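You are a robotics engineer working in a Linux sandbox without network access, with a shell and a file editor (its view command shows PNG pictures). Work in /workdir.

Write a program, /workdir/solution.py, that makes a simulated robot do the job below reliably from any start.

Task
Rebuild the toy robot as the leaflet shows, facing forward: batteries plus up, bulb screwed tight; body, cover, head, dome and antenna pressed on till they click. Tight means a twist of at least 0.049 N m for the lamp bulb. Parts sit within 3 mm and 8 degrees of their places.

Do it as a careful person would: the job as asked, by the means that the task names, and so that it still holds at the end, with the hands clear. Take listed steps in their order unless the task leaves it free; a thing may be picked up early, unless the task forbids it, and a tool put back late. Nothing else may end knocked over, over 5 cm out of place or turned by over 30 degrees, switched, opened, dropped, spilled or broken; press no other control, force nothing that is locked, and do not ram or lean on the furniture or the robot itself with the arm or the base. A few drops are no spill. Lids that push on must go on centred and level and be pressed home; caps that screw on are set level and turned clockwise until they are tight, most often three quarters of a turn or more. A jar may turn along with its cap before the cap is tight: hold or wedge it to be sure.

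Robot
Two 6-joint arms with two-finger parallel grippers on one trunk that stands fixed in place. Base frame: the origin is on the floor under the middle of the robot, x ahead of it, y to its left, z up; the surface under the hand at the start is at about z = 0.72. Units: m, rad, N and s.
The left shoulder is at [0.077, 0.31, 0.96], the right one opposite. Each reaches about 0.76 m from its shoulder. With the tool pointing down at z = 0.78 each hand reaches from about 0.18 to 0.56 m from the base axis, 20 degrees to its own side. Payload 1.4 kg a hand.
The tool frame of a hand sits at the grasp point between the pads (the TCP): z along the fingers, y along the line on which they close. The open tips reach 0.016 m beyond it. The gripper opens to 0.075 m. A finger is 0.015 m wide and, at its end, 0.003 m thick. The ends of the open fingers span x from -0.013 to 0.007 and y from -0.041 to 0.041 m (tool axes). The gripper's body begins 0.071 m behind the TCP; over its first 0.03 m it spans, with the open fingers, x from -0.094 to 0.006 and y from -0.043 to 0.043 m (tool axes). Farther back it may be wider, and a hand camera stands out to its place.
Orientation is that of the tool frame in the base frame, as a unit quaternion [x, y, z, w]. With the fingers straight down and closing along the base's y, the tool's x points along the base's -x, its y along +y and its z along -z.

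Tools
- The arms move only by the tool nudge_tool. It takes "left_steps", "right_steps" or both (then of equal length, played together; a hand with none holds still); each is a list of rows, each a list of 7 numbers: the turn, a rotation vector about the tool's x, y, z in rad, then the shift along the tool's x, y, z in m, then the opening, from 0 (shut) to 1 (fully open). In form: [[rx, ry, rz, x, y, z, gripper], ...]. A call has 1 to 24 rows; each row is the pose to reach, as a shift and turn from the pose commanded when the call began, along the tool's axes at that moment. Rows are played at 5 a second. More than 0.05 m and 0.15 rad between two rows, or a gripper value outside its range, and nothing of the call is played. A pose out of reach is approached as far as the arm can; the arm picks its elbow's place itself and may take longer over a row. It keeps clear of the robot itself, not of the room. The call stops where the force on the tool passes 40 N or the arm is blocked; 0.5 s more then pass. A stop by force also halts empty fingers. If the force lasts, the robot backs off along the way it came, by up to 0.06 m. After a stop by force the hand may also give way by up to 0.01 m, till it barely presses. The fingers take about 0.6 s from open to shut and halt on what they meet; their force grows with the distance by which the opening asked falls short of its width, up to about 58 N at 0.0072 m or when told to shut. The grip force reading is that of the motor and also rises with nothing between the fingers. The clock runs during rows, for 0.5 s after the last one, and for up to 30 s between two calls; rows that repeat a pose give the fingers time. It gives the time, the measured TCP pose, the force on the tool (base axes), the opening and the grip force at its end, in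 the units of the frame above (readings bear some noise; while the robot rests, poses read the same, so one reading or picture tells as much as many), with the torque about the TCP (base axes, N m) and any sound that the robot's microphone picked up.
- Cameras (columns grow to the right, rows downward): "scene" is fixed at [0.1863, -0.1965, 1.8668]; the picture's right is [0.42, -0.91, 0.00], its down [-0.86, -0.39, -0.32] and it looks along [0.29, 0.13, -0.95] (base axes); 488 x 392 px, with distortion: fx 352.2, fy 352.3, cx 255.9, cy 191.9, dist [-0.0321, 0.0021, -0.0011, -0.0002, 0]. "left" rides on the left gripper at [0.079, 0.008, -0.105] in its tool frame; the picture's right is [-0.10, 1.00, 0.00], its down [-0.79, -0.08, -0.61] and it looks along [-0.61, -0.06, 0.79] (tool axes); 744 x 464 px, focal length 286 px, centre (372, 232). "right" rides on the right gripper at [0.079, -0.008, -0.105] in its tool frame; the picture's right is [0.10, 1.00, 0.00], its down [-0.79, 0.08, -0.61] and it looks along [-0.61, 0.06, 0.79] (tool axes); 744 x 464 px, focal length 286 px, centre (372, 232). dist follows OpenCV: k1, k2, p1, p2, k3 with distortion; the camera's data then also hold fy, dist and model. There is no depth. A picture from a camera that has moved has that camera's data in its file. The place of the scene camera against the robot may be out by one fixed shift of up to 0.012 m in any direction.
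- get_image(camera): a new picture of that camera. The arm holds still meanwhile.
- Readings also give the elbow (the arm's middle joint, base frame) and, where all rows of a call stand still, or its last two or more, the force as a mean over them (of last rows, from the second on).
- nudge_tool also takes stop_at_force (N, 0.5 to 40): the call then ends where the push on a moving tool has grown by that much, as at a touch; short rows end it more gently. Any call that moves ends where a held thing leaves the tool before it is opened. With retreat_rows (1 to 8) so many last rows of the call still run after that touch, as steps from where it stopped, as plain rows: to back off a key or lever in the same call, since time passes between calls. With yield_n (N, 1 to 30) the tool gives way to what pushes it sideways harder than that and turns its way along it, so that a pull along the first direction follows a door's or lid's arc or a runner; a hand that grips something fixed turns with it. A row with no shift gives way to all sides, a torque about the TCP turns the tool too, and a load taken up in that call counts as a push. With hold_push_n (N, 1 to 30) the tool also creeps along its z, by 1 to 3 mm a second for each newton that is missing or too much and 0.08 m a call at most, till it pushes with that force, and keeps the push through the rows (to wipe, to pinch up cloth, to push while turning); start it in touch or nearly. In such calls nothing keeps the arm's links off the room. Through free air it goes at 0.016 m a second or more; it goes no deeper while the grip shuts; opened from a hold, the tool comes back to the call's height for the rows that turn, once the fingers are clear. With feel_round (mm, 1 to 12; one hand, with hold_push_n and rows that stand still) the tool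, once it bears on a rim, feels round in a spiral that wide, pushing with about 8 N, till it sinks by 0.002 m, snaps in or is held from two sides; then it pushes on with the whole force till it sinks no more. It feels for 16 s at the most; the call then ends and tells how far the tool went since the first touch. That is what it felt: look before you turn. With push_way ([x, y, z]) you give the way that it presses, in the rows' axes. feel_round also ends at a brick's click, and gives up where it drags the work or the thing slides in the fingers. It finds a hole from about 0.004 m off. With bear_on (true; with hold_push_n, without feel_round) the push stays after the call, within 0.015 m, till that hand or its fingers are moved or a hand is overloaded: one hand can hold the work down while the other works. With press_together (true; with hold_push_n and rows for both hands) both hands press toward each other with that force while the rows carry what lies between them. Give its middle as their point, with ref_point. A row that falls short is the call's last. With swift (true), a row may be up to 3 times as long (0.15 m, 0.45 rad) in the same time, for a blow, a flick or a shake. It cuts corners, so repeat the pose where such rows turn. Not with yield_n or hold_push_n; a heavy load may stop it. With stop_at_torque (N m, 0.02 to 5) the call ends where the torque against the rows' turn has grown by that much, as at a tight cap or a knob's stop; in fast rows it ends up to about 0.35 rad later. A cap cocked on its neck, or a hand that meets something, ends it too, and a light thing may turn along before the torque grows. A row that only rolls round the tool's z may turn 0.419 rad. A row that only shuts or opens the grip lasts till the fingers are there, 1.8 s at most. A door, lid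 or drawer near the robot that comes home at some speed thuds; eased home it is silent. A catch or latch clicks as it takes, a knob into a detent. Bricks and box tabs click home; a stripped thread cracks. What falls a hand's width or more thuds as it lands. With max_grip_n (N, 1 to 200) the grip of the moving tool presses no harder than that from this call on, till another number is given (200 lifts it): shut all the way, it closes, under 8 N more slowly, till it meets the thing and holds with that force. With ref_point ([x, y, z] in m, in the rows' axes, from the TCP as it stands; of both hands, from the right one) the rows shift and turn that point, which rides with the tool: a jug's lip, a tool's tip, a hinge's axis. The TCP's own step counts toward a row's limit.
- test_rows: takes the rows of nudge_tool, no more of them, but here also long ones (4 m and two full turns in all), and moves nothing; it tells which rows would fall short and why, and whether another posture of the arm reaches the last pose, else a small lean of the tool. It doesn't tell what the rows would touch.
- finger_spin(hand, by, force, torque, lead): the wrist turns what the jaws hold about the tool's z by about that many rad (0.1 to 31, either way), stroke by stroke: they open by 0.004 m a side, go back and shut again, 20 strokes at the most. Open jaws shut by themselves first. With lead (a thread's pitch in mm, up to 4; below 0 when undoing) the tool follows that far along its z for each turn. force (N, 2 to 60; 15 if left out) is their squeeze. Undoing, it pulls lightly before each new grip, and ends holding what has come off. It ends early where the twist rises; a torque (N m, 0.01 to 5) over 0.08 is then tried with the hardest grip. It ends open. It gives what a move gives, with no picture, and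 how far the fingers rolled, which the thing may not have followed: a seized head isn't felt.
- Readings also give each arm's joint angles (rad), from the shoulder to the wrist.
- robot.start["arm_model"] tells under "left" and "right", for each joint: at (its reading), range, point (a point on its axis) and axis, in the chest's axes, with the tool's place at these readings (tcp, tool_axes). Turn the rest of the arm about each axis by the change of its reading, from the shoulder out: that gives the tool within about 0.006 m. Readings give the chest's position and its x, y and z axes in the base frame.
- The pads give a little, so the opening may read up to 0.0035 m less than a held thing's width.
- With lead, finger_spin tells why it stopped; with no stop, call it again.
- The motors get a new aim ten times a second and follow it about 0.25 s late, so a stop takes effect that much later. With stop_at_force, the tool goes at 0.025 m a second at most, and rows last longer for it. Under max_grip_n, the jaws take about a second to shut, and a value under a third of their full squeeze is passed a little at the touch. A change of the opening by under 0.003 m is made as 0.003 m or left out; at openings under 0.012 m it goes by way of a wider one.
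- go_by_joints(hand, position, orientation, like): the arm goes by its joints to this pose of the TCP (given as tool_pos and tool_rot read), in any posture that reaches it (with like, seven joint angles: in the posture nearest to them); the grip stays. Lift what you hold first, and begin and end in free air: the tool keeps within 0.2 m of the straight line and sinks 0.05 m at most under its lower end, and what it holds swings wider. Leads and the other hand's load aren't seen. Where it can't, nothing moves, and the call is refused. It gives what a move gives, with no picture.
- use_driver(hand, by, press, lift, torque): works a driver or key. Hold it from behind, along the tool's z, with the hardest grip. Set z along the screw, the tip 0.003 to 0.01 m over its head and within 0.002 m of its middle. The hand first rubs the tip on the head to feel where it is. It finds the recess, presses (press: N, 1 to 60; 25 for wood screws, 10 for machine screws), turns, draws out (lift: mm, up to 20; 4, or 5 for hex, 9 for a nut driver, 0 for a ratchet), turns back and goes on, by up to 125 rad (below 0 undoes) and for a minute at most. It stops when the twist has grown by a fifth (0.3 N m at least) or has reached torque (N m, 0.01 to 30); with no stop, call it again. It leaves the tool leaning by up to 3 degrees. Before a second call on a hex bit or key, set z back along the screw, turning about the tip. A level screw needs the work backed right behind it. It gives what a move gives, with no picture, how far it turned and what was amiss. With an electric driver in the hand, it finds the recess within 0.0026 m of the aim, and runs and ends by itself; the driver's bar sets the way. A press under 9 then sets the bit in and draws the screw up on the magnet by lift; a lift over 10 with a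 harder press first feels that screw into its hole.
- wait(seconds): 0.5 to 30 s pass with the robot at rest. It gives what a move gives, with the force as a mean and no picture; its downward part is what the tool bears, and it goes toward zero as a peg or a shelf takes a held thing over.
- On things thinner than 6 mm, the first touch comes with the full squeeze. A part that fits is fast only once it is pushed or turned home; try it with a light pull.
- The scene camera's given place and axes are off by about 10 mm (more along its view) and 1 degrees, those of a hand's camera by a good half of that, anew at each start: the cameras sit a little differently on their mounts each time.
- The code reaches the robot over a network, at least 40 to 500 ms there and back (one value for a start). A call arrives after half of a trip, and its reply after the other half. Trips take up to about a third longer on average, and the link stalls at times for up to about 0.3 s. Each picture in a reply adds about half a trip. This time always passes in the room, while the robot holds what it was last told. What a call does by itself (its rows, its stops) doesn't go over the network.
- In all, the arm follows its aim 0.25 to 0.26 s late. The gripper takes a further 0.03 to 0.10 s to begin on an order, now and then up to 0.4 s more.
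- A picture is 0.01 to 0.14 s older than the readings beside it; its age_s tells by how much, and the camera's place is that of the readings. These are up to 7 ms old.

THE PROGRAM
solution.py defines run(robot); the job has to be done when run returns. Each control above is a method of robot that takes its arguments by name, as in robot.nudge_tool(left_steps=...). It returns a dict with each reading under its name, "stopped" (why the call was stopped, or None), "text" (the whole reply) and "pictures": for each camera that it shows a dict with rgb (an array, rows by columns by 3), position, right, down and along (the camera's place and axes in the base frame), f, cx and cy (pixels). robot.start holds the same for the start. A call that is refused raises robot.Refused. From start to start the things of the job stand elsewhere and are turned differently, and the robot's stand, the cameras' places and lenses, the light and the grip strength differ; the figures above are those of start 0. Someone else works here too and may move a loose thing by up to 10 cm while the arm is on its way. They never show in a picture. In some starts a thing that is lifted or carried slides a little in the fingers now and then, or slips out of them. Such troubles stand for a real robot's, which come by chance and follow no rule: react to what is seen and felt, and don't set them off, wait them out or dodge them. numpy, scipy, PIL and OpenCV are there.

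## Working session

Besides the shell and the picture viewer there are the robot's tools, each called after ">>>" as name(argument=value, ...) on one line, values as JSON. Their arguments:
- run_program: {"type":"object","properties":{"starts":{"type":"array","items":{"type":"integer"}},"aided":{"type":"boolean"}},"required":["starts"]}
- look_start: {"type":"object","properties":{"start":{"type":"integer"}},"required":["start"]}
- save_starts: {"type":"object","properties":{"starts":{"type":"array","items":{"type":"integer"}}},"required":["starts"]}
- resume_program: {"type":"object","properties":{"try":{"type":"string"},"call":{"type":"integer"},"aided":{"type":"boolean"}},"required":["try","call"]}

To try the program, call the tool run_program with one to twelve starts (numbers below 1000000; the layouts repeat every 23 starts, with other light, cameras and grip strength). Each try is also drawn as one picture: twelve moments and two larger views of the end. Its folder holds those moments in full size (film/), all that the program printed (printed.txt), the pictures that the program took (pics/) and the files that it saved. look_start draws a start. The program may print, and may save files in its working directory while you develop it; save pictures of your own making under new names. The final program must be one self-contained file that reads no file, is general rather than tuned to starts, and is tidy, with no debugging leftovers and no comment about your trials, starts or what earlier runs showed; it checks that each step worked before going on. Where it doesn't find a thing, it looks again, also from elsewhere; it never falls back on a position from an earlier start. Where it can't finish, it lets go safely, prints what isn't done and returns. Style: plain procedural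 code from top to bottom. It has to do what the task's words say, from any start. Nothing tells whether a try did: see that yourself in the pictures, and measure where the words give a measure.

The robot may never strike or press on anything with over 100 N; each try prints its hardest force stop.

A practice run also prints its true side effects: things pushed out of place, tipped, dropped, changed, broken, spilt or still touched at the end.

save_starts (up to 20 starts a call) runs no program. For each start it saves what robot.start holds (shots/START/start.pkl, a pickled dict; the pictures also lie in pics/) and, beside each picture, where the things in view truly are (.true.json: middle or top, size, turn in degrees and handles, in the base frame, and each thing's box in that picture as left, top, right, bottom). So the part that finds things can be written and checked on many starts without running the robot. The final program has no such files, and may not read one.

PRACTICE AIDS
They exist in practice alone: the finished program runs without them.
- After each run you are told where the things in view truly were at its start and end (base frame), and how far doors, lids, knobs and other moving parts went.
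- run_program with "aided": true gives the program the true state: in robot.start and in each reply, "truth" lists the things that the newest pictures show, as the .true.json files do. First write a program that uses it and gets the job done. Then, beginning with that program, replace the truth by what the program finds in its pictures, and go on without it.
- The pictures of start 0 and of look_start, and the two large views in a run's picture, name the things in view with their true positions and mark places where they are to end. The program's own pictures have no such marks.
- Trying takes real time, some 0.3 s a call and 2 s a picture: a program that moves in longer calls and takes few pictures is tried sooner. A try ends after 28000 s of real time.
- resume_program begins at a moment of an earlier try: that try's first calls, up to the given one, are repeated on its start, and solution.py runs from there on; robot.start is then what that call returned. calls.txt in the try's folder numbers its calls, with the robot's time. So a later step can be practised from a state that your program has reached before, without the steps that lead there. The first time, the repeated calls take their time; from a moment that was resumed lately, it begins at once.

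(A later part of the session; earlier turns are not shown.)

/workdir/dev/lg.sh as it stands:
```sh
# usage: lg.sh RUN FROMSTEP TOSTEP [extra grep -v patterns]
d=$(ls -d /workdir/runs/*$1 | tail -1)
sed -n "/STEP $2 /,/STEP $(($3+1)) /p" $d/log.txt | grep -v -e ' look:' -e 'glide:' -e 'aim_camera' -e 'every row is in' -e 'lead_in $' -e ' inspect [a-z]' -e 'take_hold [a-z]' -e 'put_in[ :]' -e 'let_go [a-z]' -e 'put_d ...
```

```bash
cd /workdir; export OMP_NUM_THREADS=1 OPENBLAS_NUM_THREADS=1; for s in 30 62 42 47 45 54; do echo == $s; W=150 bash dev/lg.sh 023_start$s 8 9 | grep -e plan -e way_out -e Trouble -e 'shove:' -e 'inspect: arm' | head -12; done; cat src/b_shapes.py | sed -n 1,110p
```

```text
== 30
[451] inspect: arm 1 True doubt 2.8 rivals 0 est [625, -216, 779] y-89 t2 true [620, -215, 779] y-90 t2
[451] plan: arm 1 cost 2.7 right w40 lean 31>30 last True to [ 0.28 -0.08  0.83] pad [11. -3. 82.]
[462] plan: arm 1 cost 0.7 right w39 lean 31>31 last True to [ 0.28 -0.08  0.83] pad [11. -4. 83.]
[495] inspect: arm 2 True doubt 3.0 rivals 0 est [625, -322, 779] y-90 t1 true [620, -320, 779] y-90 t2
[495] plan: arm 2 cost 3.7 right w40 lean 23>23 last True to [ 0.36 -0.    0.83] pad [11. -2. 82.]
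[505] plan: arm 2 cost 1.4 right w39 lean 24>24 last True to [ 0.36 -0.    0.83] pad [11. -3. 82.]
== 62
[470] inspect: arm 1 True doubt 2.5 rivals 0 est [620, -216, 780] y-89 t2 true [620, -215, 779] y-90 t2
[470] plan: arm 1 cost 2.7 right w40 lean 31>30 last True to [ 0.28 -0.07  0.83] pad [11. -3. 82.]
[481] plan: arm 1 cost 0.3 right w39 lean 31>31 last True to [ 0.28 -0.07  0.83] pad [12. -3. 85.]
[483] PRINT Trouble: the right arm has no clear way.
[485] plan: arm 1 cost 1.3 right w39 lean 32>31 last True to [ 0.28 -0.07  0.83] pad [12. -3. 85.]
[515] inspect: arm 2 True doubt 2.8 rivals 0 est [621, -321, 780] y-89 t2 true [620, -320, 779] y-90 t2
[515] plan: arm 2 cost 3.8 right w40 lean 24>23 last True to [ 0.35 -0.    0.83] pad [11. -2. 82.]
[524] plan: arm 2 cost 1.6 right w39 lean 23>23 last True to [ 0.35 -0.    0.83] pad [11. -4. 82.]
== 42
[433] inspect: arm 2 True doubt 3.1 rivals 0 est [605, -325, 780] y-90 t2 true [620, -320, 779] y-90 t2
[433] plan: arm 2 cost 2.5 right w40 lean 24>22 last True to [ 0.29 -0.07  0.83] pad [11. -2. 82.]
[444] plan: arm 2 cost 0.8 right w39 lean 24>23 last True to [ 0.29 -0.07  0.83] pad [11. -3. 83.]
[479] inspect: arm 1 True doubt 2.9 rivals 0 est [606, -220, 780] y-89 t2 true [620, -216, 779] y-90 t2
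[479] plan: arm 1 cost 2.9 right w40 lean 24>23 last True to [ 0.36 -0.    0.83] pad [11. -2. 82.]
[492] plan: arm 1 cost 1.4 right w39 lean 24>24 last True to [ 0.36 -0.    0.83] pad [11. -4. 82.]
== 47
[492] inspect: arm 2 True doubt 3.1 rivals 0 
[492] plan: arm 2 cost 2.5 right w40 lean 23>22 last True to [ 0.29 -0.07  0.83] pad [11. -2. 82.]
[501] plan: arm 2 cost 1.0 right w39 lean 25>23 last True to [ 0.29 -0.07  0.83] pad [11. -3. 82.]
[533] inspect: arm 1 True doubt 2.7 rivals 0 est [610, -326, 780] y-90 t2 true [620, -316, 779] y-90 t2
[533] plan: arm 1 cost 2.5 right w40 lean 23>23 last True to [ 0.36 -0.    0.83] pad [11. -2. 82.]
[542] plan: arm 1 cost 1.2 right w40 lean 22>17 last True to [ 0.36 -0.    0.83] pad [11. -3. 80.]
== 45
[503] inspect: arm 1 True doubt 2.0 rivals 0 est [623, -208, 780] y-88 t2 true [620, -215, 779] y-90 t2
[503] plan: arm 1 cost 2.8 right w40 lean 31>30 last True to [ 0.28 -0.08  0.83] pad [11. -3. 82.]
[513] plan: arm 1 cost 0.5 right w39 lean 31>31 last True to [ 0.28 -0.08  0.83] pad [12. -5. 83.]
[548] inspect: arm 2 True doubt 2.2 rivals 0 est [623, -313, 780] y-90 t2 true [620, -320, 779] y-90 t2
[548] plan: arm 2 cost 2.9 right w40 lean 24>23 last True to [ 0.36 -0.    0.83] pad [11. -2. 82.]
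[558] plan: arm 2 cost 0.7 right w39 lean 24>23 last True to [ 0.36 -0.    0.83] pad [11. -2. 84.]
== 54
[541] inspect: arm 2 True doubt 2.0 rivals 0 est [555, -321, 778] y-90 t2 true [570, -320, 779] y-90 t2
[541] plan: arm 2 cost 0.8 right w18 lean 2>1 last True to [ 0.28 -0.07  0.83] pad [26.  0. 82.]
[551] plan: arm 2 cost 0.0 right w17 lean 2>0 last True to [ 0.28 -0.07  0.83] pad [27. -0. 83.]
[578] inspect: arm 1 True doubt 1.7 rivals 0 est [557, -215, 778] y-90 t2 true [570, -215, 779] y-90 t2
[578] plan: arm 1 cost 0.5 right w18 lean 6>7 last True to [ 0.35 -0.    0.83] pad [20.  0. 72.]
[589] plan: arm 1 cost 0.7 right w17 lean 6>6 last True to [ 0.35 -0.    0.83] pad [19.  0. 72.]


# ---------------------------------------------------------------- Shapes, made of convex pieces (sizes in mm)

COLOURS = ['any', 'grey', 'dark', 'red', 'teal', 'orange', 'yellow', 'green', 'cream', 'steel', 'glass', 'stripe']
BOTH = (-1, 1)


def solid(points, colour, **more):
    return dict(points=np.array(points, float) * MM, colour=colour, **more)


def block(x, y, z, colour, rounded=0.0, bevel=None, **more):
    """A box given by its spans, with rounded edges, or with a bevel (width, height) at its top or, below 0, its foot."""
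    low, high = np.sort([x, y, z], 1).T.astype(float)
    signs = np.array(list(itertools.product(BOTH, repeat=3)))
    points = (low + high) / 2 + signs * ((high - low) / 2 - rounded)
    if rounded:
        ways = unit(np.array([w for w in itertools.product((0, 1, 2.5), repeat=3) if max(w) == 2.5]))
        points = (points[:, None] + rounded * signs[:, None] * ways).reshape(-1, 3)
    if bevel:
        end = signs[:, 2] * bevel[1] > 0
        points = np.vstack([points[~end], points[end] - [0, 0, bevel[1]], points[end] - signs[end] * [bevel[0], bevel[0], 0]])
    return solid(points, colour, smooth=rounded > 0, **more)


def lathe(profile, colour, at=(0, 0, 0), axis=2, **more):
    """A turned piece from pairs of radius and height."""
    n = 32 if max(r for r, _ in profile) > 10 else 20
    a = np.arange(n) * 2 * np.pi / n
    ring = np.c_[np.cos(a), np.sin(a)] * (1 + 3.3 / n ** 2)
    points = np.vstack([np.c_[r * ring, np.full(n, h)] for r, h in profile])
    return solid(np.roll(points, axis + 1, 1) + at, colour, round=axis == 2, **more)


def rod(radius, low, high, colour, **more):
    return lathe([(radius, low), (radius, high)], colour, **more)


def mark(axis, side, at, size, colour):
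    """Paint, or the mouth of a hole, on a face: a rectangle (two sizes) or a disc (a radius)."""
    a = np.arange(20) * np.pi / 10
    flat = np.array([(-1, -1), (1, -1), (1, 1), (-1, 1)]) * size / 2 if np.ndim(size) else size * np.c_[np.cos(a), np.sin(a)]
    return dict(ring=(np.insert(flat, axis, 0, 1) + at) * MM, normal=np.eye(3)[axis] * side, colour=colour)


def part_pieces():
    """The pieces of each kind of thing. The origin is under its middle, and its front is toward -y."""
    base = [block((-39.7, 39.7), (-49.5, 49.5), (6.2, 30.2), 'teal', 3.3)]
    leg = [block((-13, 13), (-15, 15), (0, 50), 'grey')]
    body = [block((-39, 39), (-18, 26.2), (0, 70), 'red'), block((-39, 39), (-26.4, -18), (0, 22.4), 'red'),
            mark(1, 1, (0, 26.2, 42), (30, 20), 'any') | dict(faint=True), mark(1, -1, (0, -26.9, 10.8), (72.3, 8.5), 'yellow')]
    cover = [block((-38.9, 38.9), (-26.2, 26.2), (0, 20), 'teal'), block((-6, 6), (-6, 6), (20, 30), 'steel', bevel=(1.4, 2.4))]
    cover += [mark(1, -1, (x, -26.8, 8.5), 3.7, 'yellow') for x in (-14.1, 0, 14.1)]
    head = [block((-25.1, 25.1), (-22, 22), (0, 40), 'grey'), rod(16.2, 40, 43, 'red', hollow=True), mark(2, 1, (0, 0, 43), 12.6, 'grey'),
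            mark(2, 1, (0, 0, 40), (8.6, 8.6), 'any'), mark(2, -1, (0, 0, 0), (12.5, 12.5), 'any'), mark(1, -1, (0, -22, 11.1), (24.6, 7.9), 'any')]
    panel = [block((-24.8, 24.8), (-2, 2), (0, 60.5), 'cream', bevel=(1.2, -1.6)), mark(1, -1, (0, -2, 17.9), (36.1, 6.1), 'any')]
    for s in BOTH:
        base += [block((s * 39.8, s * 59.7), (-57.8, 57.8), (0, 26.9), 'dark', 7), block((s * 16, s * 24), (-4, 4), (30.2, 94), 'steel', bevel=(1.3, 2.1)),
                 mark(1, -1, (s * 24, -50.5, 17.8), 6.3, 'yellow')] + [mark(0, s, (s * 60, y, 13.6), 9, 'steel') for y in (-40, -13.3, 13.3, 40)]
        leg += [mark(2, s, (0, 0, 25 + s * 25), (8.5, 8.5), 'any')]
        for z in (17, 25, 33):
            leg += [mark(1, s, (0, s * 15, z), (26, 2.7), 'stripe')] + [mark(0, s, (s * 13, y, z), (7, 2.7), 'stripe') for y in (-11.5, 11.5)]
        body += [block((s * 25.4, s * 39), (-26.4, -18), (22.4, 70), 'red'), block((s * 21.1, s * 25.4), (-26.4, -23.2), (22.4, 70), 'red'),
                 block((s * 30.1, s * 35.6), (-18.5, 18.5), (70, 75), 'grey', bevel=(1.2, 2)),
                 mark(2, 1, (s * 18, 5.3, 70), (15.3, 15.3), 'any'), mark(2, -1, (s * 20, 0, 0), (8.5, 8.5), 'any')]
        cover += [block((s * 38.9, s * 63), (-12, 12), (2.9, 20), 'teal'), mark(2, 1, (s * 51.1, 0, 20), (8.4, 8.4), 'any')]
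        head += [rod(6.6, s * 25.1, s * 28, 'red', at=(0, 0, 21.7), axis=0), mark(1, -1, (s * 9.3, -22, 26.5), 6.4, 'yellow')]
        panel += [mark(1, -1, (s * 9.1, -2, 34.3), 6.9, 'grey')] + [mark(1, -1, (s * x, -2, 8.85), 3.1, 'any') for x in (4.55, 13.65)]
    arm = [block((-9, 31), (-9, 9), (64, 76), 'grey', 3.4), rod(7.5, 19, 64, 'grey', at=(22.3, 0, 0)), block((17.2, 27), (-13, 13), (0, 17.5), 'red'),
           block((-4, 4), (-4, 4), (48, 64), 'grey', bevel=(1, -1.4))]
    arm += [rod(7.8, z, z + 2.7, 'stripe', at=(22.3, 0, 0), hollow=True) for z in (29.1, 36.3, 43.6)]
    ball = np.linspace(0.2, np.pi - 0.2, 9)
    foam = block((-100, 100), (-95, 95), (0, 16), 'grey')
    return dict(
        base=base, leg=leg, body=body, cover=cover, head=head, panel=panel, arm=arm,
        battery=[rod(7.1, 0, 34.4, 'green'), rod(7.1, 34.4, 47.8, 'steel'), rod(2.6, 47.8, 49, 'steel')],
        bulb=[rod(3.9, 0, 7.6, 'any'), lathe([(5.7, 7.6), (7.3, 12.1), (7.3, 23.8), (4, 29)], 'orange')],
        dome=[lathe([(19.8, 0), (19.8, 24.4), (15.8, 30)], 'glass', smooth=True), rod(6.8, 30, 39, 'red')]
        + [mark(2, -1, (0, 0, 0), radius, 'glass') for radius in (16.7, 19.7)],
        antenna=[rod(2.1, 0, 8, 'steel'), rod(5.8, 8, 19, 'steel'), rod(1.8, 19, 37, 'steel'), lathe(list(zip(6 * np.sin(ball), 42 - 6 * np.cos(ball))), 'red')],
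        tray=[foam] + [mark(2, 1, (x, -65, 16), (16, 16), 'any') for x in (-70, -20)],
        rack=[foam] + [block((x - 11, x + 11), (54, 76), (16, 85), 'grey') for x in (-75, 30)],
        shop=[block((40, 470), (174, 300), (0, 40), 'any'), block((40, 470), (195, 330), (40, 260), 'any'), block((315, 480), (-80, 100), (0, 55), 'any')])


# Cuts through a finger from its tip back: z, then x, inner y and outer y on the camera's side and on the far side.
FINGER = np.array([(15, 5.8, 0.1, 3, -7.1, 0.1, 3), (-9.5, 5, 1.75, 7.45, -29, 0.9, 5.45), (-51, 5.3, 4.3, 24.5, -58, 2.2, 18.5),
                   (-70, 6, 4.3, 25, -94, 2.2, 20)])


def finger_pieces(opening, count=3):
    cuts = [[(x, y, z) for x, inner, outer in np.reshape(sides, (2, 3)) for y in (inner, outer)] for z, *sides in FINGER]
    return [solid((np.array(a + b) + [0, opening / 2, 0]) * [1, s, 1], 'dark', smooth=True) for s in BOTH for a, b in zip(cuts[:count], cuts[1:])]


def points_along(a, b, step):
    n = max(1, round(np.linalg.norm(b - a) / step))
    return a + (b - a) * ((np.arange(n) + 0.5) / n)[:, None], np.linalg.norm(b - a) / n / step


def hull_of(piece):
    """The piece's hull, its distinct planes, and the plane of each of the hull's triangles."""
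    hull = ConvexHull(piece['points'])
    _, first, face = np.unique(np.round(hull.equations * [1, 1, 1, 20], 4) + 0.0, axis=0, return_index=True, return_inverse=True)
    return hull, hull.equations[first], face.ravel()


def screens_of(pieces):
    """What hides the view: planes and corners of the pieces, and balls round them."""
```

```bash
cd /workdir; cat src/a_geometry.py; ls runs/023_start36 runs/023_start36/film
```

```text
"""Rebuilds the toy robot from its leaflet with two soft arms and their hand cameras.

The parts are found by fitting their shapes to the pictures. One filter holds their places together with the
errors of the arms and cameras. Each part is picked up, regripped on the table if need be, lined up over its
seat under both cameras, put in and checked.
"""
import contextlib
import functools
import itertools

import cv2
import numpy as np
from scipy.optimize import lsq_linear
from scipy.sparse.csgraph import dijkstra
from scipy.spatial import ConvexHull
from scipy.spatial.distance import cdist
from scipy.spatial.transform import Rotation

MM, DEG = 0.001, np.pi / 180
TABLE = 0.72
SIDE = {'left': 1.0, 'right': -1.0}
OTHER = {'left': 'right', 'right': 'left'}


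# ---------------------------------------------------------------- Poses (4 x 4) and twists (turn, then shift)

def unit(v):
    return v / (np.linalg.norm(v, axis=-1, keepdims=True) + 1e-12)


def shift(v):
    v = np.asarray(v, float)
    T = np.tile(np.eye(4), v.shape[:-1] + (1, 1))
    T[..., :3, 3] = v
    return T


def rise(height):
    return shift(np.multiply.outer(height, [0, 0, 1.0]))


def turn(axis, angle):
    T = np.tile(np.eye(4), np.shape(angle) + (1, 1))
    i, j = (axis + 1) % 3, (axis + 2) % 3
    T[..., i, i] = T[..., j, j] = np.cos(angle)
    T[..., j, i] = np.sin(angle)
    T[..., i, j] = -T[..., j, i]
    return T


def pose(R, p):
    T = shift(p)
    T[..., :3, :3] = R[..., :3, :3]
    return T


def inv(T):
    R = np.swapaxes(T[..., :3, :3], -1, -2)
    return pose(R, -(R @ T[..., :3, 3:])[..., 0])


def apply(T, points):
    return points @ T[:3, :3].T + T[:3, 3]


def skew(v):
    return np.array([[0, -v[2], v[1]], [v[2], 0, -v[0]], [-v[1], v[0], 0]])


def twist(d):
    return pose(cv2.Rodrigues(np.array(d[:3], float))[0], d[3:])


def untwist(T):
    R = T[:3, :3]
    sine = np.array([R[2, 1] - R[1, 2], R[0, 2] - R[2, 0], R[1, 0] - R[0, 1]]) / 2
    return np.r_[sine if np.trace(R) > 2.9999 else cv2.Rodrigues(R.copy())[0][:, 0], T[:3, 3]]


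def angle_of(T):
    return np.arccos(np.clip((T[..., 0, 0] + T[..., 1, 1] + T[..., 2, 2] - 1) / 2, -1, 1))


def adjoint(T):
    A = np.zeros((6, 6))
    A[:3, :3] = A[3:, 3:] = T[:3, :3]
    A[3:, :3] = skew(T[:3, 3]) @ T[:3, :3]
    return A


def spread(degrees, millimetres):
    """The covariance of a twist."""
    return np.diag(np.r_[np.ones(3) * degrees * DEG, np.ones(3) * millimetres * MM] ** 2)


def spread_about(T, point, degrees, millimetres):
    """The same for a body at T that turns about one of its points, with the figures given along the room's axes."""
    A = adjoint(pose(T[:3, :3].T, point))
    return A @ spread(degrees, millimetres) @ A.T


# ---------------------------------------------------------------- The arms' joints

LINKS = [((0, 0, 0), 2, 1, 0), ((0.02, 0, 0), 1, 1, 0), ((0, 0, 0.264), 1, 1, -90), ((0.245, 0, 0.06), 1, 1, -90),
         ((0, 0, -0.074), 0, -1, 0), ((0, 0, 0), 2, -1, 0)]  # offset, axis, sense, degrees at a reading of nought
DOWN = np.diag([-1.0, 1, -1, 1])
WRIST_TO_TOOL = np.array([0.044, 0, 0.1663])
TIPS, TIPS_END = np.array([(-1, 0, 12), (-0.6, 0, 15)]) * MM
LOWEST = np.array([-2.4, -1.536, 0.5, -1.536, -1.536, -2.059])
HIGHEST = np.array([2.4, 2.059, 3.054, 1.536, 1.536, 2.059])


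def shoulder(hand):
    return np.array([0.06, 0.3 * SIDE[hand], 0.96])


def link_poses(hand, q):
    """The poses of the six links and of the tool, for joint angles of shape (..., 6)."""
    frames = [shift(shoulder(hand))]
    for i, (offset, axis, sense, nought) in enumerate(LINKS):
        frames.append(frames[-1] @ shift(offset) @ turn(axis, sense * q[..., i] + nought * DEG))
    return frames[1:] + [frames[-1] @ DOWN @ shift(WRIST_TO_TOOL)]


def forward(hand, q):
    return link_poses(hand, q)[6]


def jacobian(hand, q):
    """The twist of the tool, in its own axes, for each joint's turn."""
    frames = link_poses(hand, q)
    back = inv(frames[6])
    return np.array([sense * adjoint(back @ F)[:, axis] for F, (_, axis, sense, _) in zip(frames, LINKS)]).T


def backward(hand, T):
    """The joint angles for tool poses. Out of reach, the elbow comes out straight, which is beyond its range."""
    upper, fore, kink, wrist = 0.264, np.hypot(0.245, 0.06), np.arctan2(0.06, 0.245), 0.074
    x, y, z = np.moveaxis(T[..., :3, 3] - T[..., :3, :3] @ WRIST_TO_TOOL - shoulder(hand), -1, 0)
    swing = np.arctan2(y, x)
    R = turn(2, -swing) @ T
    pitch = np.arctan2(-R[..., 0, 2], -R[..., 2, 2])
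    side = -np.arcsin(np.clip(R[..., 1, 2], -1, 1))
    R = turn(0, side) @ turn(1, -pitch) @ R
    out, up = np.hypot(x, y) - 0.02 + wrist * np.sin(pitch), z + wrist * np.cos(pitch)
    cosine = (out ** 2 + up ** 2 - upper ** 2 - fore ** 2) / (2 * upper * fore)
    bend = np.arccos(np.clip(cosine, -1, 1))
    lean = np.arctan2(out, up) - np.arctan2(fore * np.sin(bend), upper + fore * np.cos(bend))
    return np.stack([swing, lean, bend + kink, pitch + np.pi - lean - bend - kink, side, np.arctan2(R[..., 0, 1], R[..., 1, 1])], -1)


def leeway(q):
    """How far (rad) the joints keep from their ends; below 0 is out of reach."""
    return np.minimum(q - LOWEST, HIGHEST - q).min(-1)


def own_weight(q, weights=((14, 1, (0, 0, 0.17)), (12, 2, (0.16, 0, 0.05)), (4, 4, (0, 0, 0)), (7, 5, (0, 0, -0.07)))):
    """About the torque (N m) on each joint from the arm's weight, or from given weights (N, link, place on it)."""
    frames, torque = link_poses('left', q), np.zeros(q.shape)
    for weight, link, middle in weights:
        point = (frames[link] @ np.r_[middle, 1])[..., :3]
        for i in range(1, min(link, 5) + 1):
            axis, arm = LINKS[i][2] * frames[i][..., :3, LINKS[i][1]], point - frames[i][..., :3, 3]
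            torque[..., i] += weight * (axis[..., 1] * arm[..., 0] - axis[..., 0] * arm[..., 1])
    return torque


def read_joints(hand, reply):
    """The joint angles of a reply, sharpened by its finer reading of the tool's position."""
    a, s = reply[hand + '_joint angles'], -SIDE[hand]
    q = np.array([s * a[0], a[1], a[3], a[4], s * (a[5] - np.pi / 2), s * a[6]])
    J = jacobian(hand, q)[3:]
    miss = apply(inv(forward(hand, q)), np.array(reply[hand + '_tool_pos']))
    return q + J.T @ np.linalg.solve(J @ J.T + 0.003 * np.eye(3), miss)
runs/023_start36:
calls.txt
film
film.png
log.txt
pics
printed.txt
rec.pkl
solution.py
state_0.pkl
state_1.pkl
state_10.pkl
state_2.pkl
state_3.pkl
state_4.pkl
state_5.pkl
state_6.pkl
state_7.pkl
state_8.pkl
state_9.pkl

runs/023_start36/film:
00_0s.png
01_36s.png
02_75s.png
03_134s.png
04_194s.png
05_270s.png
06_379s.png
07_526s.png
08_695s.png
09_865s.png
10_1018s.png
11_1179s.png
```

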